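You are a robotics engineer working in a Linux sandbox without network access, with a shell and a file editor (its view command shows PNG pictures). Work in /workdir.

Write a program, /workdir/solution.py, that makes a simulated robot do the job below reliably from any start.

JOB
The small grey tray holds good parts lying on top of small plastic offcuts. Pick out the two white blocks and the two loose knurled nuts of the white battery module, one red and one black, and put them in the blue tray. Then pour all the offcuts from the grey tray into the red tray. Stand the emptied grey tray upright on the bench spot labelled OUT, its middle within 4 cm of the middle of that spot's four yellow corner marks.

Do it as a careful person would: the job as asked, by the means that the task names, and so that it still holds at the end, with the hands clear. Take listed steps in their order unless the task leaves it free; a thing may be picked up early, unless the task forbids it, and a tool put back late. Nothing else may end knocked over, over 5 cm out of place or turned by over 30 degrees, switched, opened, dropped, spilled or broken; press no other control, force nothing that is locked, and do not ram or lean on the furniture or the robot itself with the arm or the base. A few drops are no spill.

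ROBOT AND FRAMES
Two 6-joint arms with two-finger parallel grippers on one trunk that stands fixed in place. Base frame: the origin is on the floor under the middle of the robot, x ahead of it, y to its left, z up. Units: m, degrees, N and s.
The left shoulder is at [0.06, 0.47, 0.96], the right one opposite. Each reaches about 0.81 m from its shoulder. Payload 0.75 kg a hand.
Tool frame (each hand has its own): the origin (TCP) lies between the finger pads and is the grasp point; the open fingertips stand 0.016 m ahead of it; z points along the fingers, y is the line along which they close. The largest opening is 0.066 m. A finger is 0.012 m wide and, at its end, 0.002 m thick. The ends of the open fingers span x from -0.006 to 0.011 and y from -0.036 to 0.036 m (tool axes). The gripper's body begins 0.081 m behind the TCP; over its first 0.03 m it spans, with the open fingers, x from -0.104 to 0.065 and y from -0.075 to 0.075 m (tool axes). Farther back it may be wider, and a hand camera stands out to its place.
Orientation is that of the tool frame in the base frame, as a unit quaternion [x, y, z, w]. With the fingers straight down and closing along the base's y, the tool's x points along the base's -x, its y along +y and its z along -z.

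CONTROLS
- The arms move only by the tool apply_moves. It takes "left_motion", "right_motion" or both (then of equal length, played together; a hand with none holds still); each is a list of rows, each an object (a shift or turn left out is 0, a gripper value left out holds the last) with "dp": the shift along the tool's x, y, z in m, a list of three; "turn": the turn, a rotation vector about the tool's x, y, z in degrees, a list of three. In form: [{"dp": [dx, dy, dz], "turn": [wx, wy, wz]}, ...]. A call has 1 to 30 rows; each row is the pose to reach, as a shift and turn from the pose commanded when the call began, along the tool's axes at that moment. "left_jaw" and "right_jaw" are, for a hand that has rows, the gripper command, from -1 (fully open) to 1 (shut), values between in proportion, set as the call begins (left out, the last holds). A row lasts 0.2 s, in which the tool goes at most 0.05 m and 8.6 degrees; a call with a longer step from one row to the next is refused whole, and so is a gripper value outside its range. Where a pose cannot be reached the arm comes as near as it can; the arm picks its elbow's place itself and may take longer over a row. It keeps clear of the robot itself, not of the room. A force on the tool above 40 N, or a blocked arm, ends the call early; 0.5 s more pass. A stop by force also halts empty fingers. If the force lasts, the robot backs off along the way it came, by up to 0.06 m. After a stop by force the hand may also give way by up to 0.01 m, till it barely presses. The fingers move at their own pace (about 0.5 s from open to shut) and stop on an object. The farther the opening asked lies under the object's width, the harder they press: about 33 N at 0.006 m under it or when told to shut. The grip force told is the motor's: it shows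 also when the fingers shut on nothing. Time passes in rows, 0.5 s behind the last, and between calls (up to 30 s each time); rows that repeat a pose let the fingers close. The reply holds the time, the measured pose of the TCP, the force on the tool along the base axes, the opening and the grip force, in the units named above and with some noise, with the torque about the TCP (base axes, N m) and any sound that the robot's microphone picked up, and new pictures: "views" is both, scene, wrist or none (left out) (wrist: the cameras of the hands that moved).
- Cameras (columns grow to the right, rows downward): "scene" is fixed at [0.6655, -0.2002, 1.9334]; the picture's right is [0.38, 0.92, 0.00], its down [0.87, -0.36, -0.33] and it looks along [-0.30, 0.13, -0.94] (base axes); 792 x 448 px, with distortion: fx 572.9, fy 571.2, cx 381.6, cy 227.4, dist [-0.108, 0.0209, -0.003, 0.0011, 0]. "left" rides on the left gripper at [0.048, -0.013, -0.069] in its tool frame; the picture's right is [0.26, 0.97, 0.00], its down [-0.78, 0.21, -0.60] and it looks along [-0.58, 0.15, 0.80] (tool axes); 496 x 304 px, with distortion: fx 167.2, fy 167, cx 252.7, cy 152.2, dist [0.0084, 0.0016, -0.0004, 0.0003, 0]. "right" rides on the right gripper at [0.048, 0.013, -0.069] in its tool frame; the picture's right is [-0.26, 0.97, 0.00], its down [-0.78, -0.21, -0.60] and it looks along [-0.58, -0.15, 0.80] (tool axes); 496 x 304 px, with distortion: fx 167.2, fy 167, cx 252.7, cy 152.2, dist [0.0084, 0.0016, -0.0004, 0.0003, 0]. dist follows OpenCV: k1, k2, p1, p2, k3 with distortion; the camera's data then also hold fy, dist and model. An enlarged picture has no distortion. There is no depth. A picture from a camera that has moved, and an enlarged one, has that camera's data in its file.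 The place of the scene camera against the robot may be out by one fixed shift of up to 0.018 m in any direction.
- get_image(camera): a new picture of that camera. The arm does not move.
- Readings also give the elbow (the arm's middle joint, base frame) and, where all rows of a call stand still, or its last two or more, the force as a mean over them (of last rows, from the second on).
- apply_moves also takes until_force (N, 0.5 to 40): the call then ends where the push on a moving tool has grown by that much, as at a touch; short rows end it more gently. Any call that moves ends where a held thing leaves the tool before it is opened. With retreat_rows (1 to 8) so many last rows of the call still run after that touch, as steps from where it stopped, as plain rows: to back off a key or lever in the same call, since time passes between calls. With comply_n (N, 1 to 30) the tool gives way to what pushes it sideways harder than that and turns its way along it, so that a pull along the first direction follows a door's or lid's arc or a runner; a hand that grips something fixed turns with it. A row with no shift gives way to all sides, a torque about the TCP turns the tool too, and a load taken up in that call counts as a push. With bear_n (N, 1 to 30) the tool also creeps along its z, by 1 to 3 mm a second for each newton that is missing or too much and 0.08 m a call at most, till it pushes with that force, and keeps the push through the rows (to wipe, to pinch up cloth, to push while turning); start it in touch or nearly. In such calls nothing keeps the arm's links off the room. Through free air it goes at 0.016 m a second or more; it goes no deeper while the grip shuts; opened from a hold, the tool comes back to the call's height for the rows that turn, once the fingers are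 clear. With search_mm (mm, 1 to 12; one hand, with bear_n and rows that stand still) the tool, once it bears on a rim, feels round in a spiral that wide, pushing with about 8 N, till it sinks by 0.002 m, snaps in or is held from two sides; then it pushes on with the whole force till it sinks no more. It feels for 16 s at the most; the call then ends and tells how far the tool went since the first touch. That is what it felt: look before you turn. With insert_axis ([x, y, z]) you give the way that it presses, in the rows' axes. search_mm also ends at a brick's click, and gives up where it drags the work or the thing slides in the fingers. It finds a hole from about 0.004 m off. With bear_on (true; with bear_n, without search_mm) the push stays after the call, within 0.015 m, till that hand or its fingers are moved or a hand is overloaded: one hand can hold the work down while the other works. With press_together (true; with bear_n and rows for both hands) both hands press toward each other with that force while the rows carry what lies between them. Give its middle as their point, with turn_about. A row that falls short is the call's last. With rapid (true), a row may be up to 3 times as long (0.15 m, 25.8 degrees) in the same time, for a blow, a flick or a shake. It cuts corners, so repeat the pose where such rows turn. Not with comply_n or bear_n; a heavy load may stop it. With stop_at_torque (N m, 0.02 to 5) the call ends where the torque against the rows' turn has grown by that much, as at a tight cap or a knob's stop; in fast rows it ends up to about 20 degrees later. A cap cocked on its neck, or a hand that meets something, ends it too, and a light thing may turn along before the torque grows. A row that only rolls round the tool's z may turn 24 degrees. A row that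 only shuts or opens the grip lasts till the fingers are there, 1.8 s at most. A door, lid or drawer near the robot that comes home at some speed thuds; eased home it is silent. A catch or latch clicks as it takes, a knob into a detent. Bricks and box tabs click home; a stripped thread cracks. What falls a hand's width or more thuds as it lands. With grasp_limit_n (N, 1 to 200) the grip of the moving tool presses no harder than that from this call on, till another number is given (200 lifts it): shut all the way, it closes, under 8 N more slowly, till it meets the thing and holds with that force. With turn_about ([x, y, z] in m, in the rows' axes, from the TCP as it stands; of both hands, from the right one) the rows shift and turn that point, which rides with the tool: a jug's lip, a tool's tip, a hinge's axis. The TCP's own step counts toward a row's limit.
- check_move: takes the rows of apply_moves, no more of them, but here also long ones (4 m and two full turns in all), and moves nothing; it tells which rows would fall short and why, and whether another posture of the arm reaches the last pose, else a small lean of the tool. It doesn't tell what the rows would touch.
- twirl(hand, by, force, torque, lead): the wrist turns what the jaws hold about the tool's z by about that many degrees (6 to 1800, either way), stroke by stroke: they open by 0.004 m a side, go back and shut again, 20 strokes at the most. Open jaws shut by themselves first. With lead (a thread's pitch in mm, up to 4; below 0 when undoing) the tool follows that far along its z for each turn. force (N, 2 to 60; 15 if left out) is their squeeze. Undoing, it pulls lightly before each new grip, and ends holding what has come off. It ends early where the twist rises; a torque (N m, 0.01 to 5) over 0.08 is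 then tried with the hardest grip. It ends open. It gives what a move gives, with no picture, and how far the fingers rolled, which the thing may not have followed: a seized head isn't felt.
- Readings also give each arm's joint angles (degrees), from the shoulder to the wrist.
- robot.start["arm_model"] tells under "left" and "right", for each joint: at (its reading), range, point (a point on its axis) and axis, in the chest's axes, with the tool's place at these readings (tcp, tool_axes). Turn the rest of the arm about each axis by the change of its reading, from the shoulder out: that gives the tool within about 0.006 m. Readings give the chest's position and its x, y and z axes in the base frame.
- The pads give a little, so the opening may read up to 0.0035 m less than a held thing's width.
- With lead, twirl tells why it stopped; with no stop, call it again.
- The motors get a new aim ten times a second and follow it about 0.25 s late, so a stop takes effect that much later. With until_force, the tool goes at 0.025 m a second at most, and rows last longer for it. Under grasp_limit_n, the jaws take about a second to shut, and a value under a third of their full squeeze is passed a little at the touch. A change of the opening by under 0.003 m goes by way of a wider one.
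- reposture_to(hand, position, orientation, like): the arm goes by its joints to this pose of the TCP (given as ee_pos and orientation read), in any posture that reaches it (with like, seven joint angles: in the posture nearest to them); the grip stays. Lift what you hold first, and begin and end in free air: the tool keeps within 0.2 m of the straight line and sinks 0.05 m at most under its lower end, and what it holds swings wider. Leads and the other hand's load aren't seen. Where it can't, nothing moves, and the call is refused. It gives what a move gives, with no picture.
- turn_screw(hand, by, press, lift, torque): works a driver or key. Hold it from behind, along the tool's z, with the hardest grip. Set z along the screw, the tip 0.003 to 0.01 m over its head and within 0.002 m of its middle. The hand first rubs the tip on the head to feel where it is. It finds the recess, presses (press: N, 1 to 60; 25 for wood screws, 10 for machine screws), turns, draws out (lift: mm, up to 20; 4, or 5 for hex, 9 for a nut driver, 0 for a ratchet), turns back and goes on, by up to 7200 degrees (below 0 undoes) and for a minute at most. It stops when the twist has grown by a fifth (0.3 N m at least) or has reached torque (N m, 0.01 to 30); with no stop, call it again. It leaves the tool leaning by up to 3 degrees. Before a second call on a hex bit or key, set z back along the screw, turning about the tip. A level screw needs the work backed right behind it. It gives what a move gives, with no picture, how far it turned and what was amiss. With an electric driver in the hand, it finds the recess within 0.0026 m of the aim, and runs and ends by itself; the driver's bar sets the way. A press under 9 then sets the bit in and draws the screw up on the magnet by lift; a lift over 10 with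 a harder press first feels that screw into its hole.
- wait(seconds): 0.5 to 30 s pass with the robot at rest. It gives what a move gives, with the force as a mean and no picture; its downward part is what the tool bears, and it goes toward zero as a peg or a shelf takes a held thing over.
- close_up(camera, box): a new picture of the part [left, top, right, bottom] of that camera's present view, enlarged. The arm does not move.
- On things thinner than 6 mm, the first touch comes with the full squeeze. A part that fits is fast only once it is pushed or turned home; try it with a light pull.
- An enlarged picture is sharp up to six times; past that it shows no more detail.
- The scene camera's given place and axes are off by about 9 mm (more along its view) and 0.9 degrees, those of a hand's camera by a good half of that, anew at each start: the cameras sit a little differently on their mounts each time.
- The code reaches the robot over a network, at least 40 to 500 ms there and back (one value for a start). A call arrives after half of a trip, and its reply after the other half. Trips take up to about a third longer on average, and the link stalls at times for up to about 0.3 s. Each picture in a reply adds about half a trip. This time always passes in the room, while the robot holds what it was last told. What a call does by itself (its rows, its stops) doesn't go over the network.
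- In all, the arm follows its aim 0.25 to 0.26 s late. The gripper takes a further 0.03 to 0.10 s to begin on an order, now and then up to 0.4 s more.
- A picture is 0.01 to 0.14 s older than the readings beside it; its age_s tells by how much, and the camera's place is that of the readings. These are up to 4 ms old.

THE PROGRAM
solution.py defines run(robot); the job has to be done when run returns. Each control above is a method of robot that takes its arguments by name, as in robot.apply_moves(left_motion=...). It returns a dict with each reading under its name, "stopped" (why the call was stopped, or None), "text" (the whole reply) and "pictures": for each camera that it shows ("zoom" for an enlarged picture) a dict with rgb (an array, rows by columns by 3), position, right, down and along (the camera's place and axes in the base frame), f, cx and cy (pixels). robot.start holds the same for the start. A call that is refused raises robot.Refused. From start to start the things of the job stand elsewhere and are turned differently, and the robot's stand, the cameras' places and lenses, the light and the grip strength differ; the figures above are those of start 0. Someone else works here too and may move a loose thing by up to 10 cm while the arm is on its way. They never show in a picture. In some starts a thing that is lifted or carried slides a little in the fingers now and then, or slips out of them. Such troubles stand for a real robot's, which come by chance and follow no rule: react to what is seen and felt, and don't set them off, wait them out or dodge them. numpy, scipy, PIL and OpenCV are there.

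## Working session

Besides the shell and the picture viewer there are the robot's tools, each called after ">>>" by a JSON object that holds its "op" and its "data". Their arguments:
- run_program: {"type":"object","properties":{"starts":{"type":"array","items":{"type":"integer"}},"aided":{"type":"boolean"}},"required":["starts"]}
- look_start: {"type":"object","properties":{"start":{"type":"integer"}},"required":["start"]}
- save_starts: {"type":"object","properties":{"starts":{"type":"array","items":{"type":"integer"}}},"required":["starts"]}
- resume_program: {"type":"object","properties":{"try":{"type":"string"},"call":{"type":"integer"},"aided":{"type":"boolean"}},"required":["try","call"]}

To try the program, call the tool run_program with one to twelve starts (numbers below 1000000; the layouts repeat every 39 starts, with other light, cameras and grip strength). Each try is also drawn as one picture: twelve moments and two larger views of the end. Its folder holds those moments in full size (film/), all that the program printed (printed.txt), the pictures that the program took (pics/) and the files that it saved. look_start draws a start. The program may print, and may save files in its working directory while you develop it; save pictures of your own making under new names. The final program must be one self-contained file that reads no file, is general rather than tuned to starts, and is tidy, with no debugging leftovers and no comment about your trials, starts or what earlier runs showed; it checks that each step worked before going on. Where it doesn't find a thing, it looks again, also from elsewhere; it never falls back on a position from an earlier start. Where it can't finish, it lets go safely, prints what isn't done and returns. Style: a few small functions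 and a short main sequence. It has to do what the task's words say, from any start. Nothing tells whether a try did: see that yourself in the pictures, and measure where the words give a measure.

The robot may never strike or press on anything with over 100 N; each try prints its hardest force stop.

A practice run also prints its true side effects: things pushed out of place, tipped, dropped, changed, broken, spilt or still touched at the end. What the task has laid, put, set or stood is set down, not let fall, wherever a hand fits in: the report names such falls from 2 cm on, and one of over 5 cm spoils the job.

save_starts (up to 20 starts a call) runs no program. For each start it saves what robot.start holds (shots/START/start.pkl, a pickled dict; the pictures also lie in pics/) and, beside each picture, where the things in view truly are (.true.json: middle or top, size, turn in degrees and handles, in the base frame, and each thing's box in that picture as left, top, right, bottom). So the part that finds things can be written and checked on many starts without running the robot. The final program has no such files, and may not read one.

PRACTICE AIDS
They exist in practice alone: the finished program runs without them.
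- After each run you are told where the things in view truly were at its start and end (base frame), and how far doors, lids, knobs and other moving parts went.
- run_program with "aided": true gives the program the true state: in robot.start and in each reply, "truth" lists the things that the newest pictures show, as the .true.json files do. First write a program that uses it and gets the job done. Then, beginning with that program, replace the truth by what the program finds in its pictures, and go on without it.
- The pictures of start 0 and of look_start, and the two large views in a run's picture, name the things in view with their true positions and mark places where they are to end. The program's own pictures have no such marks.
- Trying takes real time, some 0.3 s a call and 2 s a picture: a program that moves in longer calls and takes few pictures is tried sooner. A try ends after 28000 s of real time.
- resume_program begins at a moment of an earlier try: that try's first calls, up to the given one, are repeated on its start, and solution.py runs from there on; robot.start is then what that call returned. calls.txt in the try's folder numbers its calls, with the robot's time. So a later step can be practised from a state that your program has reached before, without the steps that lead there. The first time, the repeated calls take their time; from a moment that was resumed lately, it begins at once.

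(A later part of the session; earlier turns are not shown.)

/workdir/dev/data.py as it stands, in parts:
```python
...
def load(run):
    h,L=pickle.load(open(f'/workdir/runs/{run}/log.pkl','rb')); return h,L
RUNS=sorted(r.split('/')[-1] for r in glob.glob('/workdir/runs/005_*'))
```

```bash
cd /workdir; sed -n 330,760p dev/main.py
```

```text
    """Segments in space along the outline of a convex body as a camera sees it."""
    rays = (points - camera[:3, 3]) @ camera[:3, :3]
    flat = (rays[:, :2] / rays[:, 2:]).astype("f4")
    ring = cv2.convexHull(flat, returnPoints=False)[:, 0]
    ring = np.r_[ring, ring[0]]
    way = np.r_[0, np.linalg.norm(np.diff(flat[ring], axis=0), axis=1).cumsum()]
    weighted = np.c_[points[ring], np.ones(len(ring))] / rays[ring, 2:]
    spread = np.transpose([np.interp(np.linspace(0, way[-1], count + 1), way, c) for c in weighted.T])
    spread = spread[:, :3] / spread[:, 3:]
    return np.stack([spread[:-1], spread[1:]], 1)


def fit_mount(view, opening):
    """The hand camera's pose in the tool frame, from the fingers' outline in its view."""
    segments = []
    for side in (1, -1):
        corner = lambda *which: finger_point(side, opening, *which)
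        for line in (np.linspace(corner(0.035, 1, 1), corner(0.002, 1, 1), 7),
                     np.linspace(corner(0, 1, 0), corner(0, 0, 0), 5)[1:4],
                     np.linspace(corner(0.002, 0, 0), corner(0.035, 0, 0), 7)):
            segments.append(np.stack([line[:-1], line[1:]][::-side], 1))
    segments, dark = np.concatenate(segments), view.cue("dark")
    shifts = np.array(list(product(np.arange(-0.018, 0.0181, 0.0015), repeat=3)))
    ends = view.pixels(segments - shifts[:, None, None])
    out = (ends[:, :, 1] - ends[:, :, 0])[..., ::-1] * (1, -1)
    out *= 3 / np.linalg.norm(out, axis=-1, keepdims=True)
    score = np.nan_to_num(sample(dark, ends.mean(2) - out) - sample(dark, ends.mean(2) + out)).clip(-0.5, 0.7)
    mount = lambda x: pose(view.camera[:3, 3] + x[:3], turn(x[3:], 1) @ view.camera[:3, :3])
    x, _, matched, _ = fit_edges(dark, lambda _: lambda x: view.pixels(segments, mount(x)),
                                 np.r_[shifts[score.mean(1).argmax()], 0, 0, 0],
                                 np.diag(np.repeat([0.02, 0.5], 3) ** -2.0), (5, 3, 2, 2, 2), 0.08)
    return mount(x) if matched.mean() > 0.6 else None


# ---------------------------------------------------------------- the arm

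class Arm:
    """One arm, moved to true poses: it allows for its joints' lag and for errors in their readings."""

    def __init__(self, robot, side):
        self.robot, self.side, self.sign = robot, side, 1 if side == "left" else -1
        self.shoulder = np.array([0.06, 0.47 * self.sign, 0.96])
        self.mirror = np.array([-self.sign, 1, 1, -self.sign, 1, -self.sign])
        self.offsets, self.doubt = np.zeros(6), None
        self.lag, self.way = LAG.copy(), np.ones(6, int)
        self.mount, self.aimed, self.taken_at = None, None, None
        self.note(robot.start)

    def forward(self, q):
        upper, lower = [spin(q[0]) @ pitch(a) for a in (q[1] + ELBOW_BEND, q[1] + q[2])]
        axes = lower @ spin(q[3]) @ pitch(q[4]) @ spin(q[5])
        return pose(self.shoulder + UPPER_ARM * upper[:, 2] + FOREARM * lower[:, 2] + HAND * axes[:, 2], axes)

    def inverse(self, tool, like=(0, 0, 0, 0, 60, 0)):
        wrist = tool[:3, 3] - HAND * tool[:3, 2] - self.shoulder
        span, like = np.linalg.norm(wrist), np.array(like[3:])
        angle = lambda a, b, c: np.degrees(np.arccos(np.clip((a * a + b * b - c * c) / (2 * a * b), -1, 1)))
        lean = np.degrees(np.arccos(wrist[2] / span)) - angle(UPPER_ARM, span, FOREARM)
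        bend = 180 - angle(UPPER_ARM, FOREARM, span)
        rest = (spin(bearing(wrist)) @ pitch(lean + bend)).T @ tool[:3, :3]
        euler = np.array([bearing(rest[:, 2]), np.degrees(np.arccos(rest[2, 2].clip(-1, 1))),
                          bearing(rest[2] * (-1, 1, 0))])
        change = min(wrap(euler - like), wrap(euler * (1, -1, 1) + (180, 0, 180) - like),
                     key=lambda c: abs(c).sum())
        return np.r_[bearing(wrist), lean - ELBOW_BEND, bend + ELBOW_BEND, like + change]

    def trace(self, path, like=None, slack=0):
        """The joint angles along a path, or None if it is out of reach or jerks the wrist round."""
        angles = []
        for tool in path:
            q = self.inverse(tool) if like is None else self.inverse(tool, like)
            if (q < LIMITS[0] - SLACK * slack).any() or (q > LIMITS[1] + SLACK * slack).any():
                return None
            if angles and abs(q - like).max() > 30 + 10 * slack:
                return None
            angles.append(like := q)
        return angles

    def reaches(self, *poses):
        return all(self.trace([tool]) for tool in poses)

    def outward(self, place):
        return bearing(place - self.shoulder)

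    def note(self, reply):
        self.reply, self.opening = reply, reply[f"{self.side}_width"]
        self.read = pose(reply[f"{self.side}_ee_pos"],
                         Rotation.from_quat(reply[f"{self.side}_orientation"]).as_matrix())
        self.joints = self.inverse(self.read, np.delete(reply[f"{self.side}_joint angles"], 2) * self.mirror)

    @property
    def angles(self):
        return self.joints + self.offsets

    @property
    def tool(self):
        return self.forward(self.angles)

    def jump(self, tool, like=None):
        """Go through free air by the joints; this also fixes the pose that later rows start from."""
        q = (self.inverse(tool) if like is None else self.inverse(tool, like)) - self.offsets
        self.way = (q > self.joints).astype(int)
        self.aimed = q - self.lag[self.way, range(6)]
        target = self.forward(self.aimed)
        try:
            self.note(self.robot.reposture_to(
                hand=self.side, position=target[:3, 3].tolist(),
                orientation=Rotation.from_matrix(target[:3, :3]).as_quat().tolist(),
                like=np.insert(self.aimed * self.mirror, 2, 0).tolist()))
        except self.robot.Refused as refusal:
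            self.aimed = self.joints - self.lag.mean(0)
            raise Trouble(f"the arm can't get there: {refusal}")

    def commands(self, path):
        """The aims that bring the lagging joints along a path of true joint angles."""
        extreme, aims = self.joints, []
        bias = (self.joints - self.aimed - self.lag[self.way, range(6)]).clip(-0.8, 0.8)
        for q in np.subtract(path, self.offsets):
            onward = (q - extreme) * (2 * self.way - 1)
            self.way = np.where(onward < -0.12, 1 - self.way, self.way)
            extreme = np.where((onward > 0) | (onward < -0.12), q, extreme)
            aims.append(q - self.lag[self.way, range(6)] - bias * np.exp(-abs(q - self.joints) / 10))
        return aims

    def play(self, path, **options):
        """Send commanded poses as rows, in as many calls as it takes."""
        for first in range(0, len(path), 16):
            start, rows = self.forward(self.aimed), path[first:first + 16]
            motion = [dict(zip(("dp", "turn"), (v.tolist() for v in difference(start, row)))) for row in rows]
            self.note(self.robot.apply_moves(**{f"{self.side}_motion": motion}, **options))
            if self.reply["stopped"]:
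                why = self.reply["stopped"]
                self.jump(raised(self.tool, 0.015), self.angles)
                raise Trouble(f"a move was stopped: {why}")
            self.aimed = self.inverse(rows[-1], self.angles)

    def move(self, *poses, opening=None, step=0.03, angle=6.5):
        path = self.trace(straight([self.tool, *poses], step, angle), self.angles, slack=2)
        if path is None:
            raise Trouble("a move is out of reach")
        aims = [self.forward(q) for q in (self.aimed, *self.commands(path))]
        jaw = {} if opening is None else {f"{self.side}_jaw": 1 - 2 * min(opening, JAW) / JAW}
        self.play(straight(aims, 0.048, 7.2), **jaw)
        surprise = (self.joints - self.aimed - self.lag[self.way, range(6)]).clip(-0.8, 0.8)
        self.lag[self.way, range(6)] += 0.25 * surprise
        self.lag = self.lag.clip(LAG - 1.2, LAG + 1.2)

    def lower(self, tool):
        """Come down on a pose slowly, taking out the last error just above it."""
        self.move(raised(tool, 0.007), step=0.012)
        if self.tool[2, 3] > tool[2, 3] + 0.015:
            raise Trouble("something is in the way of the fingers")
        self.move(tool, step=0.005)

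    def grip(self, opening):
        self.play([self.forward(self.aimed)] * 2, **{f"{self.side}_jaw": 1 - 2 * min(opening, JAW) / JAW})

    def park(self):
        place = self.shoulder + (0.19, 0.15 * self.sign, 0.19)
        self.jump(pose(place, aim(self.outward(place))))

    def overlook(self, place, distance, heading):
        """Put the hand camera this far from a place, leaning the hand no more than reach asks for."""
        ahead = np.array([0.048 - 0.26 * distance, 0, 0.966 * distance - 0.069])
        for lean in range(0, 61, 5):
            axes = turn(spin(self.outward(place))[:, 1], -lean) @ aim(heading)
            tool = pose(place - axes @ ahead, axes)
            if self.reaches(tool):
                return tool
        raise Trouble("the place is too far to look at")

    def view(self, points=None):
        """A new picture from the hand, enlarged around the points if any, with the fingers blanked out."""
        if points is None:
            picture = self.robot.get_image(camera=self.side)["pictures"][self.side]
        else:
            box = View(self.robot.start["pictures"][self.side], self.tool @ self.mount).zoom_box(points)
            picture = self.robot.close_up(camera=self.side, box=box)["pictures"]["zoom"]
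        view = View(picture, self.tool @ self.mount)
        for side in (1, -1):
            view.hide(moved(self.tool, fingers(self.opening, [side])))
        return view

    def calibrate(self):
        """Find the camera's mount; the brighter of two views leaves only the fingers dark."""
        before = self.robot.start["pictures"][self.side]["rgb"]
        picture = self.robot.get_image(camera=self.side)["pictures"][self.side]
        given = np.linalg.inv(self.read) @ camera_of(picture)
        self.mount = fit_mount(View({**picture, "rgb": np.maximum(before, picture["rgb"])}, given), self.opening)
        if self.mount is None:
            raise Trouble("the fingers' outline is not clear in the hand camera")
        levers = np.transpose([self.forward(self.joints + d)[:3, 3] - self.read[:3, 3] for d in np.eye(6)])
        self.doubt = np.linalg.inv(np.eye(6) / 1.6 ** 2 + levers.T @ levers / 0.005 ** 2)

    def fit_tray(self, view, tray, reaches):
        """Fit the tray's place and the joints' offsets to its outline. Returns the tray or None."""
        hull = tray.hull()
        frame = lambda x: pose((*x[6:8], BENCH), spin(x[8]))
        camera = lambda x: np.linalg.inv(frame(x)) @ self.forward(self.joints + x[:6]) @ self.mount

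        def model(near):
            segments = silhouette(hull, camera(near))
            return lambda x: view.pixels(segments, camera(x))

        information = np.diag(np.r_[np.zeros(6), 0.05 ** -2, 0.05 ** -2, 20.0 ** -2])
        information[:6, :6] = np.linalg.inv(self.doubt + np.eye(6) * 0.12 ** 2)
        x, information, matched, seen = fit_edges(view.cue("olive"), model, np.r_[self.offsets, tray.place[:2], tray.yaw],
                                                  information, reaches, 0.008)
        ends = silhouette(hull, camera(x)).mean(1)[matched, :2] / tray.size[:2]
        sides = np.bincount(np.round(bearing(ends.T) / 90).astype(int) % 4, minlength=4)
        if matched.sum() < max(15, 0.55 * seen.sum()) or (sides > 1).sum() < 3:
            return None
        self.offsets, self.doubt = x[:6], np.linalg.inv(information)[:6, :6]
        view.camera = self.tool @ self.mount
        return Box("grey", x[6:8], x[8])


# ---------------------------------------------------------------- the bench

class Bench:
    """What is known of the things on the bench, and how much room they leave."""

    def __init__(self, robot):
        self.robot, self.shift = robot, np.zeros(3)
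        self.trays, self.spot, self.clutter = {}, None, None
        self.sorted = []

    def view(self, points=None):
        """A new picture from the scene camera, enlarged around the points if any."""
        corrected = lambda picture: View(picture, pose(self.shift, np.eye(3)) @ camera_of(picture))
        if points is None:
            return corrected(self.robot.get_image(camera="scene")["pictures"]["scene"])
        box = corrected(self.robot.start["pictures"]["scene"]).zoom_box(points)
        return corrected(self.robot.close_up(camera="scene", box=box)["pictures"]["zoom"])

    def discover(self, view):
        """Search a whole view for the trays and the spot. Tells whether all are known now."""
        for kind in {"red", "blue", "grey"} - set(self.trays):
            bonus = (lambda places: red_speck_near(view, places)) if kind == "grey" else None
            if tray := find_tray([view], kind, (0.48, 0), (0.28, 0.7), bonus=bonus):
                self.trays[kind] = tray
        if self.spot is None:
            self.spot = find_spot(view, (0.6, 0), (0.25, 0.6))
        return len(self.trays) == 3 and self.spot is not None

    def follow(self, kind, views):
        """Look for a tray around where it was. Tells whether it is still there."""
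        old = self.trays[kind]
        near = lambda places: 0.08 * (np.linalg.norm(places - old.place, axis=-1) < 0.012)
        new = find_tray(views, kind, old.place, 0.15, old.yaw, near)
        if new is None:
            return False
        self.trays[kind] = new
        return np.linalg.norm(new.place - old.place) < 0.02 and abs(new.yaw - old.yaw) < 12

    def map_clutter(self, view):
        """Map the distance to the robot's base and to all large outlines beyond the trays."""
        places = grid((0.5, 0), (0.5, 1.0), 0.004, BENCH)
        for tray in self.trays.values():
            view.hide(moved(tray.frame, tray.corners()))
        image = view.at(view.log, places)
        unseen = cv2.dilate(np.isnan(image[..., 0]).astype("u1"), disc(7)) > 0
        edges = cv2.Canny((np.nan_to_num(image) * 45).astype("u1"), 14, 24) * ~unseen
        edges[places[..., 0] < np.mean([tray.place[0] for tray in self.trays.values()]) + 0.04] = 0
        edges[cv2.dilate((view.at(view.cue("yellow"), places) > 0.15).astype("u1"), disc(5)) > 0] = 0
        _, labels, stats, _ = cv2.connectedComponentsWithStats(cv2.dilate(edges, disc(5)))
        solid = (edges > 0) & (stats[labels, 2:4].max(-1) > 21) | (places[..., 0] < 0.17)
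        self.clutter = cv2.distanceTransform((~solid).astype("u1"), cv2.DIST_L2, 5) * 0.004

    def to_clutter(self, points):
        cells = np.round((points[..., :2] - (0, -1.0)) / 0.004).astype(int).clip(0, (250, 500))
        return self.clutter[cells[..., 0], cells[..., 1]]

    def sorted_parts(self):
        blue = self.trays["blue"]
        return [Box(kind, moved(blue.frame, place), blue.yaw + yaw, FLOOR) for kind, place, yaw in self.sorted]

    def note_sorted(self, part):
        blue = self.trays["blue"]
        self.sorted.append((part.kind, moved(np.linalg.inv(blue.frame), part.place), part.yaw - blue.yaw))

    def room(self, tool, opening, boxes):
        """The least gap between the hand and the clutter or these boxes; fingers may go into trays."""
        tips = fingers(opening)
        points = moved(tool, np.r_[tips, BODY])
        gaps = np.maximum(self.to_clutter(points), points[:, 2] - CLUTTER_TOP)
        for box in boxes:
            aside = box.outside(points)
            if box.kind not in GOOD_PARTS:
                aside[:len(tips)] = np.maximum(aside, -aside - WALL)[:len(tips)]
            gaps = np.minimum(gaps, np.maximum(aside, points[:, 2] - box.top))
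        return min(gaps[:len(tips)].min(), gaps[len(tips):].min() - 0.003)

    def flying(self, tool, load, margin=0.014):
        """The lowest pose above or below this one in which hand and load clear all that is under them."""
        points = moved(tool, np.r_[BODY, load])
        ground = np.where(self.to_clutter(points) < 0.02, CLUTTER_TOP, BENCH + 0.006)
        for box in (*self.trays.values(), *self.sorted_parts()):
            ground = np.maximum(ground, box.top * (box.outside(points) < 0.022))
        return raised(tool, (ground + margin - points[:, 2]).max())

    def route(self, poses, load):
        """A way through these poses that rises first and comes down as soon as it may."""
        path = [poses[0], *straight(poses, 0.025, 6)]
        heights = [max(self.flying(tool, load)[2, 3], poses[-1][2, 3]) for tool in path]
        heights = np.maximum.accumulate(heights[::-1])[::-1]
        return [raised(tool, height - tool[2, 3]) for tool, height in zip(path, heights)]


# ---------------------------------------------------------------- plans

def best(options):
    """The last item of the option whose first item, its cost, is least; None without options."""
    return min(options, key=lambda option: option[0], default=(None,))[-1]


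def plan_grasp(bench, arm, part, others):
    """The pose and opening that take a part with the most room around the fingers."""
    block, options = part.kind == "block", []
    touch = part.place + UP * (0.0115 if block else 0.0085)
    headings = part.yaw + np.arange(0, 360, 90) if block else bench.trays["grey"].yaw + np.arange(0, 360, 15)
    for heading, tilt in product(headings, (0, 10, -10, 20, -20, 30, -30, 40)):
        axes, swing = aim(heading, tilt), abs(wrap(heading - arm.outward(touch)))
        tool = pose(touch - axes @ (PAD - UP * 0.004), axes)
        if swing > 110 or not arm.reaches(tool, raised(tool, 0.05)):
            continue
        width = part.size[int(abs(wrap(heading - part.yaw, 180)) < 45)]
        for spare in (0.004, 0.0055, 0.007):
            room = min(spare, bench.room(tool, width + 2 * spare, [*bench.trays.values(), *others]))
            if room > 0:
                cost = -room - 0.1 * spare + 5e-5 * abs(tilt) + 5e-6 * swing + 0.1 * width
                options.append((cost, (tool, width + 2 * spare, width)))
    return best(options)


def free_patches(bench, arm, to_come):
    """Free places in the blue tray, handiest first, except that the handiest are kept for parts to come."""
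    blue, grey = bench.trays["blue"], bench.trays["grey"]
    apart = lambda place, others: all(np.linalg.norm((place - other)[:2]) > 0.039 for other in others)
    effort = lambda place: np.linalg.norm(place - grey.place) + 3 * max(0.55, np.linalg.norm(place - arm.shoulder))
    places = moved(blue.frame, grid((0, 0), np.divide(blue.size[:2], 2) - 0.035, 0.0134, 0).reshape(-1, 3))
    places = sorted((p for p in places if apart(p, [part.place for part in bench.sorted_parts()])), key=effort)
    kept = []
    for place in places:
        if len(kept) < to_come and apart(place, kept):
            kept.append(place)
    return [place for place in places if apart(place, kept)] + places


def plan_drop(bench, arm, load, to_come):
    """The pose that rests the load on a free patch of the blue tray's floor."""
    boxes, lowest = [*bench.trays.values(), *bench.sorted_parts()], np.r_[load, fingers(arm.opening)[:4] + UP * 0.002]
    for place, tilt in product(free_patches(bench, arm, to_come), range(0, 56, 5)):
        axes = aim(arm.outward(place), tilt)
        tool = pose(place - axes @ load.mean(0), axes)
        tool = raised(tool, FLOOR - moved(tool, lowest)[:, 2].min())
        if arm.reaches(tool) and arm.trace([raised(tool, 0.035)], slack=1) \
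                and bench.room(tool, arm.opening + 0.012, boxes) > 0.003:
            return tool
    return None


def pour_path(bench, hold, target, heading, tilt, roll, count):
    """Roll the held tray over, its lowest corner as close above the target as the hand allows."""
    size, load = SIZES["grey"], moved(hold, Box("grey", (0, 0), 0).corners())
    down = -(aim(heading, tilt, roll) @ hold[:3, :3])[2]
    spout = np.r_[np.sign(down[:2]) * (np.divide(size[:2], 2) - 0.015), size[2] + 0.015]
    path = []
    for s in np.linspace(0, 1, count):
        axes = aim(heading, PINCH_TILT + s * (tilt - PINCH_TILT), s * roll)
        path.append(bench.flying(pose(target - axes @ moved(hold, spout * min(1, 1.6 * s)), axes), load, 0.018))
    return path


def plan_pour(bench, arm, tool, hold):
    """The cost and poses of the best pour into the red tray, starting from this pose with this hold."""
    red, options = bench.trays["red"], []
    side, start = -np.sign(hold[1, 3]), arm.inverse(tool)
    targets = grid((0, 0), (0.08, 0.027), 0.027, 0).reshape(-1, 3)
    for local, swing, (tilt, roll) in product(targets, range(-90, 91, 15), ((92, 155), (102, 140))):
        target = moved(red.frame, local)
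        shape = (target, arm.outward(target) + swing, tilt, side * roll)
        first, last = pour_path(bench, hold, *shape, 2)
        if arm.reaches(first) and arm.trace([last], slack=1):
            fall = moved(last @ hold, Box("grey", (0, 0), 0).corners())[:, 2].min() - FLOOR
            around = abs(wrap(shape[1] - bearing(arm.forward(start)[:3, 2])))
            options.append((20 * fall + 25 * red.outside(target) + 4 * abs(local[0]) + around / 150, shape))
    for cost, shape in sorted(options, key=lambda option: option[0]):
        path = pour_path(bench, hold, *shape, 28)
        if arm.trace(straight([arm.forward(start), path[0]], 0.03, 6) + path, start):
            return cost, path
    return None


def plan_stand(bench, arm, hold):
    """The cost and the pose of the best way to stand the held tray on the spot."""
    options = []
    for shift, yaw in product(grid((0, 0), 0.012, 0.012, 0).reshape(-1, 3), range(0, 360, 10)):
        tray = Box("grey", bench.spot + shift, yaw)
        tool = tray.frame @ np.linalg.inv(hold)
        if abs(wrap(bearing(tool[:3, 2]) - arm.outward(tray.place))) < 80 and arm.reaches(tool, raised(tool, 0.045)):
            room = min(bench.room(tool, PINCH_OPENING, [bench.trays["red"], bench.trays["blue"]]),
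                       bench.to_clutter(moved(tray.frame, tray.corners())).min(), 0.03)
            if room > 0.003:
                cost = 40 * np.linalg.norm(shift) - 80 * room + abs(wrap(yaw - 90, 180)) / 60
                options.append((cost, (cost, tool)))
    return best(options)


def plan_pinch(bench, arm, to_pour):
    """The pose that pinches a wall of the grey tray so that the rest of the job is within reach."""
    tray, options = bench.trays["grey"], []
    for side, way in product(range(4), (90, -90)):
        out = tray.yaw + 90 * side
        place = tray.place + spin(out) @ (tray.size[side % 2] / 2 - WALL / 2, 0.005 * np.sign(way), 0.036)
        tool = pose(place, aim(out + way, PINCH_TILT))
        room = min(0.004, bench.room(tool, PINCH_OPENING, bench.trays.values()))
        if room < 0 or abs(wrap(out + way - arm.outward(place))) > 80 or not arm.reaches(tool, raised(tool, 0.06)):
            continue
        hold = np.linalg.inv(tool) @ tray.frame
        stand, pour = plan_stand(bench, arm, hold), plan_pour(bench, arm, tool, hold) if to_pour else (0,)
        if pour and (stand or to_pour):
            options.append((pour[0] + (stand[0] if stand else 20) - 500 * room + side % 2, tool))
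    return best(options)
```

```bash
cd /workdir; cat dev/t15.py; cat dev/t14.py; cat dev/data.py; cat dev/mont.py; cat solution.py; ls runs
```

```text
import sys,pickle,time; sys.path.insert(0,'/workdir/dev')
from main import *
np.set_printoptions(precision=2,suppress=True,linewidth=200)
S=pickle.load(open('dev/t14.pkl','rb')); TR=pickle.load(open('dev/layouts.pkl','rb'))
class Rb: pass
for i in map(int,sys.argv[1:]) if sys.argv[1:] else range(39):
    r=Rb(); r.start=pickle.load(open(f'shots/{i}/start.pkl','rb')); b=Bench(r); b.trays,b.spot,b.clutter=S[i]; b.clutter=b.clutter.astype('f4')
    g=b.trays['grey']=Box('grey',TR[i%39]['scrap tray'][:2],90); arm=Arm(r,'left' if g.place[1]>0 else 'right'); t0=time.time()
    parts=[Box('block',g.place+(0,-.034,0),90,.889),Box('block',g.place+(0,.035,0),90,.889),Box('red nut',g.place+(.016,-.002,0),0,.887),Box('black nut',g.place+(-.016,-.001,0),0,.887)]
    s='%2d %s'%(i,arm.side[0])
    for k,p in enumerate(parts):
        t,o,w=plan_grasp(b,arm,p,parts[k+1:]); arm.opening=w; load=moved(np.linalg.inv(t)@p.frame,p.corners()); d=plan_drop(b,arm,load,3-k)
        s+=' h%4.0f o%2.0f'%(bearing(-t[:3,0]),o*1e3)*(i<2)+(' t%2.0f'%np.degrees(np.arccos(-d[2,2])) if d is not None else ' NONE')
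        if d is not None: b.note_sorted(Box(p.kind,moved(d,load.mean(0)),bearing(-d[:3,0])))
    t1=time.time(); t=plan_pinch(b,arm,True)
    if t is None: print(s,'NO PINCH'); continue
    hold=np.linalg.inv(t)@g.frame; c,path=plan_pour(b,arm,t,hold); st=plan_stand(b,arm,hold); L=path[-1]@hold
    s+=' | pinch %s room %.1f'%((t[:2,3]-g.place[:2])*1e3,1e3*b.room(t,PINCH_OPENING,b.trays.values()))
    s+=' | pour c%.1f head %4.0f tilt %3.0f tip %3.0f lip %.3f'%(c,bearing(path[-1][:3,2]),np.degrees(np.arccos(-path[-1][2,2])),np.degrees(np.arccos(L[2,2])),moved(L,g.corners())[:,2].min())
    s+=' | stand '+('c%.1f yaw %.0f off %.0f'%(st[0],bearing((st[1]@hold)[:3,0]),1e3*np.linalg.norm((st[1]@hold)[:2,3]-b.spot[:2])) if st else 'NONE')
    print(s,'%.1f %.1fs'%(t1-t0,time.time()-t1))
import sys,pickle,time; sys.path.insert(0,'/workdir/dev')
from main import *; import main; from mont import mont
np.set_printoptions(precision=3,suppress=True,linewidth=200)
TR=pickle.load(open('dev/layouts.pkl','rb')); ims=[]; S={}
class Rb: pass
for i in range(78):
    r=Rb(); r.start=pickle.load(open(f'shots/{i}/start.pkl','rb')); b=Bench(r); pic=r.start['pictures']['scene']; v=View(pic,camera_of(pic)); T=TR[i%39]
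    t0=time.time(); ok=b.discover(v)
    if not ok: print(i,'missing',list(b.trays),b.spot); continue
    b.shift[:2]=sh=np.array(T['outfeed spot'][:2])-b.spot[:2]
    e=np.array([b.trays[k].place[:2]+sh-T[n][:2] for k,n in(('grey','scrap tray'),('blue','busbar tray'),('red','reject tray'))])
    if abs(e).max()>.013 or abs(sh).max()>.04: print(i,sh,e.ravel())
    b.spot=b.spot+b.shift; b.trays={k:Box(k,t.place+b.shift,t.yaw) for k,t in b.trays.items()}
    v=View(pic,pose(b.shift,np.eye(3))@camera_of(pic)); b.map_clutter(v); S[i]=(b.trays,b.spot,b.clutter.astype('f2'))
    if i in(3,12,21,38,39,41,50,66,18,48,7,29):
        im=sample(pic['rgb'].astype('f4'),v.pixels(grid((.5,0),(.5,1.),.004,BENCH))); im=np.nan_to_num(im).astype('u1'); im[b.clutter==0]=(255,0,255); c=np.round((b.spot[:2]-(0,-1))/.004).astype(int); cv2.circle(im,(c[1],c[0]),3,(0,255,0),-1); ims.append(im[40:,max(0,c[1]-140):c[1]+140])
print(time.time()-t0); mont(ims,'dev/a.png',6,1); pickle.dump(S,open('dev/t14.pkl','wb'))
import pickle,glob,numpy as np
def load(run):
    h,L=pickle.load(open(f'/workdir/runs/{run}/log.pkl','rb')); return h,L
RUNS=sorted(r.split('/')[-1] for r in glob.glob('/workdir/runs/005_*'))
import sys
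from PIL import Image
def mont(files,out,cols=2,scale=1.0):
    ims=[Image.open(f).convert('RGB') if isinstance(f,str) else Image.fromarray(f) for f in files]
    ims=[i.resize((int(i.width*scale),int(i.height*scale)),Image.BICUBIC) for i in ims]
    w=max(i.width for i in ims);h=max(i.height for i in ims)
    W=Image.new('RGB',(w*cols,h*((len(ims)+cols-1)//cols)))
    for j,i in enumerate(ims): W.paste(i,((j%cols)*w,(j//cols)*h))
    W.save(out)
if __name__=='__main__':
    mont(sys.argv[4:],sys.argv[1],int(sys.argv[2]),float(sys.argv[3]))
import numpy as np, pickle, time
from scipy.spatial.transform import Rotation as Rot
L1,L2,LH,OFF=0.3059,0.3,0.2,np.radians(11.25)
def SH(h): return np.array([0.06,0.47 if h=='left' else -0.47,0.96])
def Rz(a): c,s=np.cos(a),np.sin(a); return np.array([[c,-s,0],[s,c,0],[0,0,1.]])
def Ry(a): c,s=np.cos(a),np.sin(a); return np.array([[c,0,s],[0,1.,0],[-s,0,c]])
def fk(h,q):
    A=Rz(q[0])@Ry(q[1]+OFF); B=Rz(q[0])@Ry(q[1]+q[2]); C=B@Rz(q[3]); R=C@Ry(q[4])@Rz(q[5])
    e=SH(h)+L1*A[:,2]; w=e+L2*B[:,2]; p=w+LH*R[:,2]
    ax=[np.array([0,0,1.]),A[:,1],A[:,1],B[:,2],C[:,1],R[:,2]]; pt=[SH(h),SH(h),e,w,w,w]
    J=np.array([np.r_[np.cross(a,p-o),a] for a,o in zip(ax,pt)]).T
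    return p,R,J
def ik(h,p,R,like):
    w=p-LH*R[:,2]-SH(h); d=np.linalg.norm(w); yaw=np.arctan2(w[1],w[0])
    a=np.arctan2(np.hypot(w[0],w[1]),w[2])-np.arccos(np.clip((L1**2+d*d-L2**2)/(2*L1*d),-1,1))
    b=np.pi-np.arccos(np.clip((L1**2+L2**2-d*d)/(2*L1*L2),-1,1))
    M=(Rz(yaw)@Ry(a+b)).T@R
    e=np.array([np.arctan2(M[1,2],M[0,2]),np.arccos(np.clip(M[2,2],-1,1)),np.arctan2(M[2,1],-M[2,0])])
    c=[like[3:]+(x-like[3:]+np.pi)%(2*np.pi)-np.pi for x in (e,e*[1,-1,1]+[np.pi,0,np.pi])]
    return np.r_[yaw,a-OFF,b+OFF,min(c,key=lambda x:abs(x-like[3:]).sum())]
def qread(h,o):
    q=np.radians(np.delete(o[h+'_joint angles'],2))
    return q*[-1,1,1,-1,1,-1] if h=='left' else q
def pread(h,o): return np.array(o[h+'_ee_pos']),Rot.from_quat(o[h+'_orientation']).as_matrix()
def tool(head=0,tilt=0,roll=0): return Rz(np.radians(head))@Ry(np.radians(180-tilt))@Rz(np.radians(roll))
def rv(R): return Rot.from_matrix(R).as_rotvec(degrees=True)
def proj(pic,X):
    d=np.array(X)-pic['position']; z=d@pic['along']
    return np.array([pic['cx']+pic['f']*(d@pic['right'])/z, pic['cy']+pic['f']*(d@pic['down'])/z])
def run(robot):
    np.set_printoptions(precision=2,suppress=True,linewidth=200)
    h='left'; S=np.array([.42,.1,0]); st={}
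    def show(tag,o):
        q=qread(h,o); p,R=pread(h,o); qc=ik(h,*st['cmd'],q); qq=ik(h,p,R,q)
        print('%-6s'%tag,'%.1f'%o['clock'],np.degrees(qq-qc),np.round((p-st['cmd'][0])*1000,1),np.round(o[h+'_ft_force']).astype(int))
    def go(tag,p,R,n=1,hold=0,**k):
        p0,R0=st['cmd']; dp=R0.T@(p-p0); w=rv(R0.T@R)
        rows=[{'dp':list(dp*i/n),'turn':list(w*i/n)} for i in range(1,n+1)]
        st['cmd']=(np.array(p),R)
        show(tag,robot.apply_moves(**{h+'_motion':rows+rows[-1:]*hold},**k))
    R=tool(0); st['cmd']=(S+[0,0,1.05],R)
    show('repo',robot.reposture_to(hand=h,position=list(S+[0,0,1.05]),orientation=list(Rot.from_matrix(R).as_quat())))
    show('wait',robot.wait(seconds=1))
    for rep in range(2):
        go('1.0',S+[0,0,1.0],R,2); show('wait',robot.wait(seconds=1))
        for z in(.99,.98,.97,.96,.95): go(str(z),S+[0,0,z],R,1)
        show('wait',robot.wait(seconds=.5)); go('still',S+[0,0,z],R,2)
        for z in(.955,.96,.97,.98): go(str(z),S+[0,0,z],R,1)
        go('1.05',S+[0,0,1.05],R,3)
003_start0
004_start0
005_start1
005_start15
005_start18
005_start3
008_start1
```

View /workdir/start0/pics/000_scene.png

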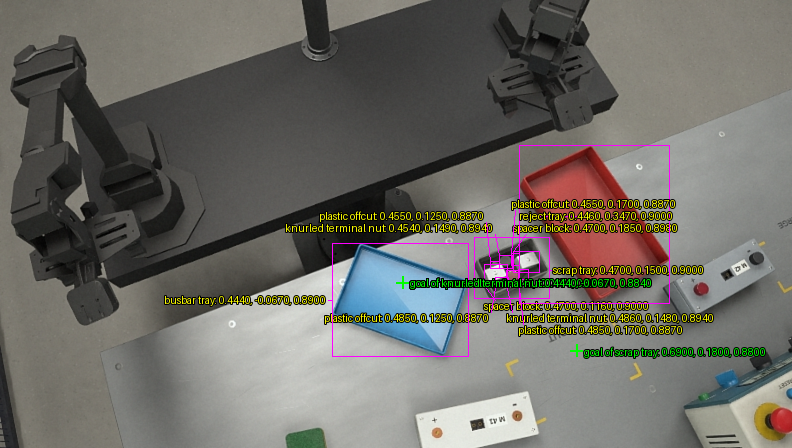

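```bash
cd /workdir; cat > dev/t16.py <<'E'
import sys; sys.path.insert(0,'/workdir/dev')
from data import *
h,L=load(RUNS[0]); print(h,type(L))
for k in (L.items() if isinstance(L,dict) else L):
    print(k[0], [ (type(x), list(x.keys())[:30] if isinstance(x,dict) else x) for x in k[1:]][:2])
E
python dev/t16.py | cut -c1-420; ls runs/008_start1 runs/005_start1; cat runs/008_start1/calls.txt | head -5
```

```text
left <class 'list'>
start [(<class 'NoneType'>, None), (<class 'dict'>, ['stopped', 'text', 'clock', 'left_ee_pos', 'left_orientation', 'left_ft_force', 'left_ft_torque', 'left_width', 'left_grip_force', 'left_joint angles', 'left_elbow', 'right_ee_pos', 'right_orientation', 'right_ft_force', 'right_ft_torque', 'right_width', 'right_grip_force', 'right_joint angles', 'right_elbow', 'chest position', 'chest axes', 'truth', 'pictures', 'a
scene [(<class 'NoneType'>, None), (<class 'dict'>, ['stopped', 'text', '4.92 times; it has an f, cx and cy of its own', 'truth', 'pictures'])]
repo [(<class 'tuple'>, (array([0.4 , 0.1 , 1.07]), array([[-1.0000000e+00,  0.0000000e+00,  1.2246468e-16],
       [ 0.0000000e+00,  1.0000000e+00,  0.0000000e+00],
       [-1.2246468e-16,  0.0000000e+00, -1.0000000e+00]]))), (<class 'dict'>, ['stopped', 'text', 'clock', 'left_ee_pos', 'left_orientation', 'left_ft_force', 'left_ft_torque', 'left_width', 'left_grip_force', 'left_joint angles', 'left_elbow', 'right_ee_pos', 'right_orientation', 'right_ft_force', 'right_ft_torque', 'right_width', 'right_grip_force', 'right_joint angles', 'right_elbow', 'chest position', 'chest axes
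a [(<class 'tuple'>, (array([0.42, 0.1 , 1.05]), array([[-1.0000000e+00,  0.0000000e+00,  1.2246468e-16],
       [ 0.0000000e+00,  1.0000000e+00,  0.0000000e+00],
       [-1.2246468e-16,  0.0000000e+00, -1.0000000e+00]]))), (<class 'dict'>, ['stopped', 'text', 'clock', 'left_ee_pos', 'left_orientation', 'left_ft_force', 'left_ft_torque', 'left_width', 'left_grip_force', 'left_joint angles', 'left_elbow', 'right_ee_pos', 'right_orientation', 'right_ft_force', 'right_ft_torque', 'right_width', 'right_grip_force', 'right_joint angles', 'right_elbow', "left joints allow a turn abo
b [(<class 'tuple'>, (array([0.42, 0.1 , 1.  ]), array([[-1.0000000e+00,  0.0000000e+00,  1.2246468e-16],
       [ 0.0000000e+00,  1.0000000e+00,  0.0000000e+00],
       [-1.2246468e-16,  0.0000000e+00, -1.0000000e+00]]))), (<class 'dict'>, ['stopped', 'text', 'clock', 'left_ee_pos', 'left_orientation', 'left_ft_force', 'left_ft_torque', 'left_width', 'left_grip_force', 'left_joint angles', 'left_elbow', 'right_ee_pos', 'right_orientation', 'right_ft_force', 'right_ft_torque', 'right_width', 'right_grip_force', 'right_joint angles', 'right_elbow', "left joints allow a turn abo
bz [(<class 'tuple'>, (array([0.42, 0.1 , 1.  ]), array([[-1.0000000e+00,  0.0000000e+00,  1.2246468e-16],
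       [ 0.0000000e+00,  1.0000000e+00,  0.0000000e+00],
       [-1.2246468e-16,  0.0000000e+00, -1.0000000e+00]]))), (<class 'dict'>, ['stopped', 'text', '1.81 times; it has an f, cx and cy of its own', 'truth', 'pictures'])]
c [(<class 'tuple'>, (array([0.436, 0.1  , 0.96 ]), array([[-1.0000000e+00,  0.0000000e+00,  1.2246468e-16],
       [ 0.0000000e+00,  1.0000000e+00,  0.0000000e+00],
       [-1.2246468e-16,  0.0000000e+00, -1.0000000e+00]]))), (<class 'dict'>, ['stopped', 'text', 'clock', 'left_ee_pos', 'left_orientation', 'left_ft_force', 'left_ft_torque', 'left_width', 'left_grip_force', 'left_joint angles', 'left_elbow', 'right_ee_pos', 'right_orientation', 'right_ft_force', 'right_ft_torque', 'right_width', 'right_grip_force', 'right_joint angles', 'right_elbow', "left joints allow a turn abo
cz [(<class 'tuple'>, (array([0.436, 0.1  , 0.96 ]), array([[-1.0000000e+00,  0.0000000e+00,  1.2246468e-16],
       [ 0.0000000e+00,  1.0000000e+00,  0.0000000e+00],
       [-1.2246468e-16,  0.0000000e+00, -1.0000000e+00]]))), (<class 'dict'>, ['stopped', 'text', '1.81 times; it has an f, cx and cy of its own', 'truth', 'pictures'])]
d [(<class 'tuple'>, (array([0.42 , 0.135, 1.   ]), array([[-6.12323400e-17,  1.00000000e+00,  7.49879891e-33],
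       [ 1.00000000e+00,  6.12323400e-17, -1.22464680e-16],
       [-1.22464680e-16,  0.00000000e+00, -1.00000000e+00]]))), (<class 'dict'>, ['stopped', 'text', 'clock', 'left_ee_pos', 'left_orientation', 'left_ft_force', 'left_ft_torque', 'left_width', 'left_grip_force', 'left_joint angles', 'left_elbow', 'right_ee_pos', 'right_orientation', 'right_ft_force', 'right_ft_torque', 'right_width', 'right_grip_force', 'right_joint angles', 'right_elbow', "left joints allow a turn 
e [(<class 'tuple'>, (array([0.42 , 0.135, 0.96 ]), array([[-6.12323400e-17,  1.00000000e+00,  7.49879891e-33],
       [ 1.00000000e+00,  6.12323400e-17, -1.22464680e-16],
       [-1.22464680e-16,  0.00000000e+00, -1.00000000e+00]]))), (<class 'dict'>, ['stopped', 'text', 'clock', 'left_ee_pos', 'left_orientation', 'left_ft_force', 'left_ft_torque', 'left_width', 'left_grip_force', 'left_joint angles', 'left_elbow', 'right_ee_pos', 'right_orientation', 'right_ft_force', 'right_ft_torque', 'right_width', 'right_grip_force', 'right_joint angles', 'right_elbow', "left joints allow a turn 
ez [(<class 'tuple'>, (array([0.42 , 0.135, 0.96 ]), array([[-6.12323400e-17,  1.00000000e+00,  7.49879891e-33],
       [ 1.00000000e+00,  6.12323400e-17, -1.22464680e-16],
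       [-1.22464680e-16,  0.00000000e+00, -1.00000000e+00]]))), (<class 'dict'>, ['stopped', 'text', '1.81 times; it has an f, cx and cy of its own', 'truth', 'pictures'])]
f [(<class 'tuple'>, (array([0.42, 0.1 , 1.  ]), array([[-1.0000000e+00,  0.0000000e+00,  1.2246468e-16],
       [ 0.0000000e+00,  1.0000000e+00,  0.0000000e+00],
       [-1.2246468e-16,  0.0000000e+00, -1.0000000e+00]]))), (<class 'dict'>, ['stopped', 'text', 'clock', 'left_ee_pos', 'left_orientation', 'left_ft_force', 'left_ft_torque', 'left_width', 'left_grip_force', 'left_joint angles', 'left_elbow', 'right_ee_pos', 'right_orientation', 'right_ft_force', 'right_ft_torque', 'right_width', 'right_grip_force', 'right_joint angles', 'right_elbow', "left joints allow a turn abo
g [(<class 'tuple'>, (array([0.42 , 0.065, 1.   ]), array([[-6.12323400e-17, -1.00000000e+00,  7.49879891e-33],
       [-1.00000000e+00,  6.12323400e-17,  1.22464680e-16],
       [-1.22464680e-16,  0.00000000e+00, -1.00000000e+00]]))), (<class 'dict'>, ['stopped', 'text', 'clock', 'left_ee_pos', 'left_orientation', 'left_ft_force', 'left_ft_torque', 'left_width', 'left_grip_force', 'left_joint angles', 'left_elbow', 'right_ee_pos', 'right_orientation', 'right_ft_force', 'right_ft_torque', 'right_width', 'right_grip_force', 'right_joint angles', 'right_elbow', "left joints allow a turn 
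h [(<class 'tuple'>, (array([0.42 , 0.065, 0.96 ]), array([[-6.12323400e-17, -1.00000000e+00,  7.49879891e-33],
       [-1.00000000e+00,  6.12323400e-17,  1.22464680e-16],
       [-1.22464680e-16,  0.00000000e+00, -1.00000000e+00]]))), (<class 'dict'>, ['stopped', 'text', 'clock', 'left_ee_pos', 'left_orientation', 'left_ft_force', 'left_ft_torque', 'left_width', 'left_grip_force', 'left_joint angles', 'left_elbow', 'right_ee_pos', 'right_orientation', 'right_ft_force', 'right_ft_torque', 'right_width', 'right_grip_force', 'right_joint angles', 'right_elbow', "left joints allow a turn 
hz [(<class 'tuple'>, (array([0.42 , 0.065, 0.96 ]), array([[-6.12323400e-17, -1.00000000e+00,  7.49879891e-33],
       [-1.00000000e+00,  6.12323400e-17,  1.22464680e-16],
       [-1.22464680e-16,  0.00000000e+00, -1.00000000e+00]]))), (<class 'dict'>, ['stopped', 'text', '1.81 times; it has an f, cx and cy of its own', 'truth', 'pictures'])]
i [(<class 'tuple'>, (array([0.42, 0.1 , 1.  ]), array([[-1.0000000e+00,  0.0000000e+00,  1.2246468e-16],
       [ 0.0000000e+00,  1.0000000e+00,  0.0000000e+00],
       [-1.2246468e-16,  0.0000000e+00, -1.0000000e+00]]))), (<class 'dict'>, ['stopped', 'text', 'clock', 'left_ee_pos', 'left_orientation', 'left_ft_force', 'left_ft_torque', 'left_width', 'left_grip_force', 'left_joint angles', 'left_elbow', 'right_ee_pos', 'right_orientation', 'right_ft_force', 'right_ft_torque', 'right_width', 'right_grip_force', 'right_joint angles', 'right_elbow', "left joints allow a turn abo
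j [(<class 'tuple'>, (array([0.36 , 0.042, 1.   ]), array([[-0.70710678,  0.        ,  0.70710678],
       [ 0.        ,  1.        ,  0.        ],
       [-0.70710678,  0.        , -0.70710678]]))), (<class 'dict'>, ['stopped', 'text', 'clock', 'left_ee_pos', 'left_orientation', 'left_ft_force', 'left_ft_torque', 'left_width', 'left_grip_force', 'left_joint angles', 'left_elbow', 'right_ee_pos', 'right_orientation', 'right_ft_force', 'right_ft_torque', 'right_width', 'right_grip_force', 'right_joint angles', 'right_elbow', "left joints allow a turn about the to
k [(<class 'tuple'>, (array([0.39 , 0.042, 0.965]), array([[-0.70710678,  0.        ,  0.70710678],
       [ 0.        ,  1.        ,  0.        ],
       [-0.70710678,  0.        , -0.70710678]]))), (<class 'dict'>, ['stopped', 'text', 'clock', 'left_ee_pos', 'left_orientation', 'left_ft_force', 'left_ft_torque', 'left_width', 'left_grip_force', 'left_joint angles', 'left_elbow', 'right_ee_pos', 'right_orientation', 'right_ft_force', 'right_ft_torque', 'right_width', 'right_grip_force', 'right_joint angles', 'right_elbow', "left joints allow a turn about the to
l [(<class 'tuple'>, (array([ 0.42, -0.05,  0.98]), array([[-0.40957602,  0.8660254 ,  0.28678822],
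       [ 0.70940648,  0.5       , -0.49673176],
       [-0.57357644,  0.        , -0.81915204]]))), (<class 'dict'>, ['stopped', 'text', 'clock', 'left_ee_pos', 'left_orientation', 'left_ft_force', 'left_ft_torque', 'left_width', 'left_grip_force', 'left_joint angles', 'left_elbow', 'right_ee_pos', 'right_orientation', 'right_ft_force', 'right_ft_torque', 'right_width', 'right_grip_force', 'right_joint angles', 'right_elbow', "left joints allow a turn about the to
m [(<class 'tuple'>, (array([0.58, 0.13, 0.99]), array([[-0.64085638,  0.42261826,  0.64085638],
       [ 0.29883624,  0.90630779, -0.29883624],
       [-0.70710678,  0.        , -0.70710678]]))), (<class 'dict'>, ['stopped', 'text', 'clock', 'left_ee_pos', 'left_orientation', 'left_ft_force', 'left_ft_torque', 'left_width', 'left_grip_force', 'left_joint angles', 'left_elbow', 'right_ee_pos', 'right_orientation', 'right_ft_force', 'right_ft_torque', 'right_width', 'right_grip_force', 'right_joint angles', 'right_elbow', "left joints allow a turn about the to
n [(<class 'tuple'>, (array([0.42, 0.1 , 1.  ]), array([[-1.0000000e+00,  0.0000000e+00,  1.2246468e-16],
       [ 0.0000000e+00,  1.0000000e+00,  0.0000000e+00],
       [-1.2246468e-16,  0.0000000e+00, -1.0000000e+00]]))), (<class 'dict'>, ['stopped', 'text', 'clock', 'left_ee_pos', 'left_orientation', 'left_ft_force', 'left_ft_torque', 'left_width', 'left_grip_force', 'left_joint angles', 'left_elbow', 'right_ee_pos', 'right_orientation', 'right_ft_force', 'right_ft_torque', 'right_width', 'right_grip_force', 'right_joint angles', 'right_elbow', "left joints allow a turn abo
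repo [(<class 'tuple'>, (array([0.42, 0.1 , 1.  ]), array([[-1.0000000e+00,  0.0000000e+00,  1.2246468e-16],
       [ 0.0000000e+00,  1.0000000e+00,  0.0000000e+00],
       [-1.2246468e-16,  0.0000000e+00, -1.0000000e+00]]))), (<class 'dict'>, ['stopped', 'text', 'clock', 'left_ee_pos', 'left_orientation', 'left_ft_force', 'left_ft_torque', 'left_width', 'left_grip_force', 'left_joint angles', 'left_elbow', 'right_ee_pos', 'right_orientation', 'right_ft_force', 'right_ft_torque', 'right_width', 'right_grip_force', 'right_joint angles', 'right_elbow', 'chest position', 'chest axes
runs/005_start1:
calls.txt
film
film.png
log.pkl
pics
printed.txt
solution.py

runs/008_start1:
calls.txt
film
film.png
pics
printed.txt
solution.py
1 1.4 s reposture_to
2 3.1 s wait
3 4.1 s apply_moves
4 5.7 s wait
5 6.6 s apply_moves
```

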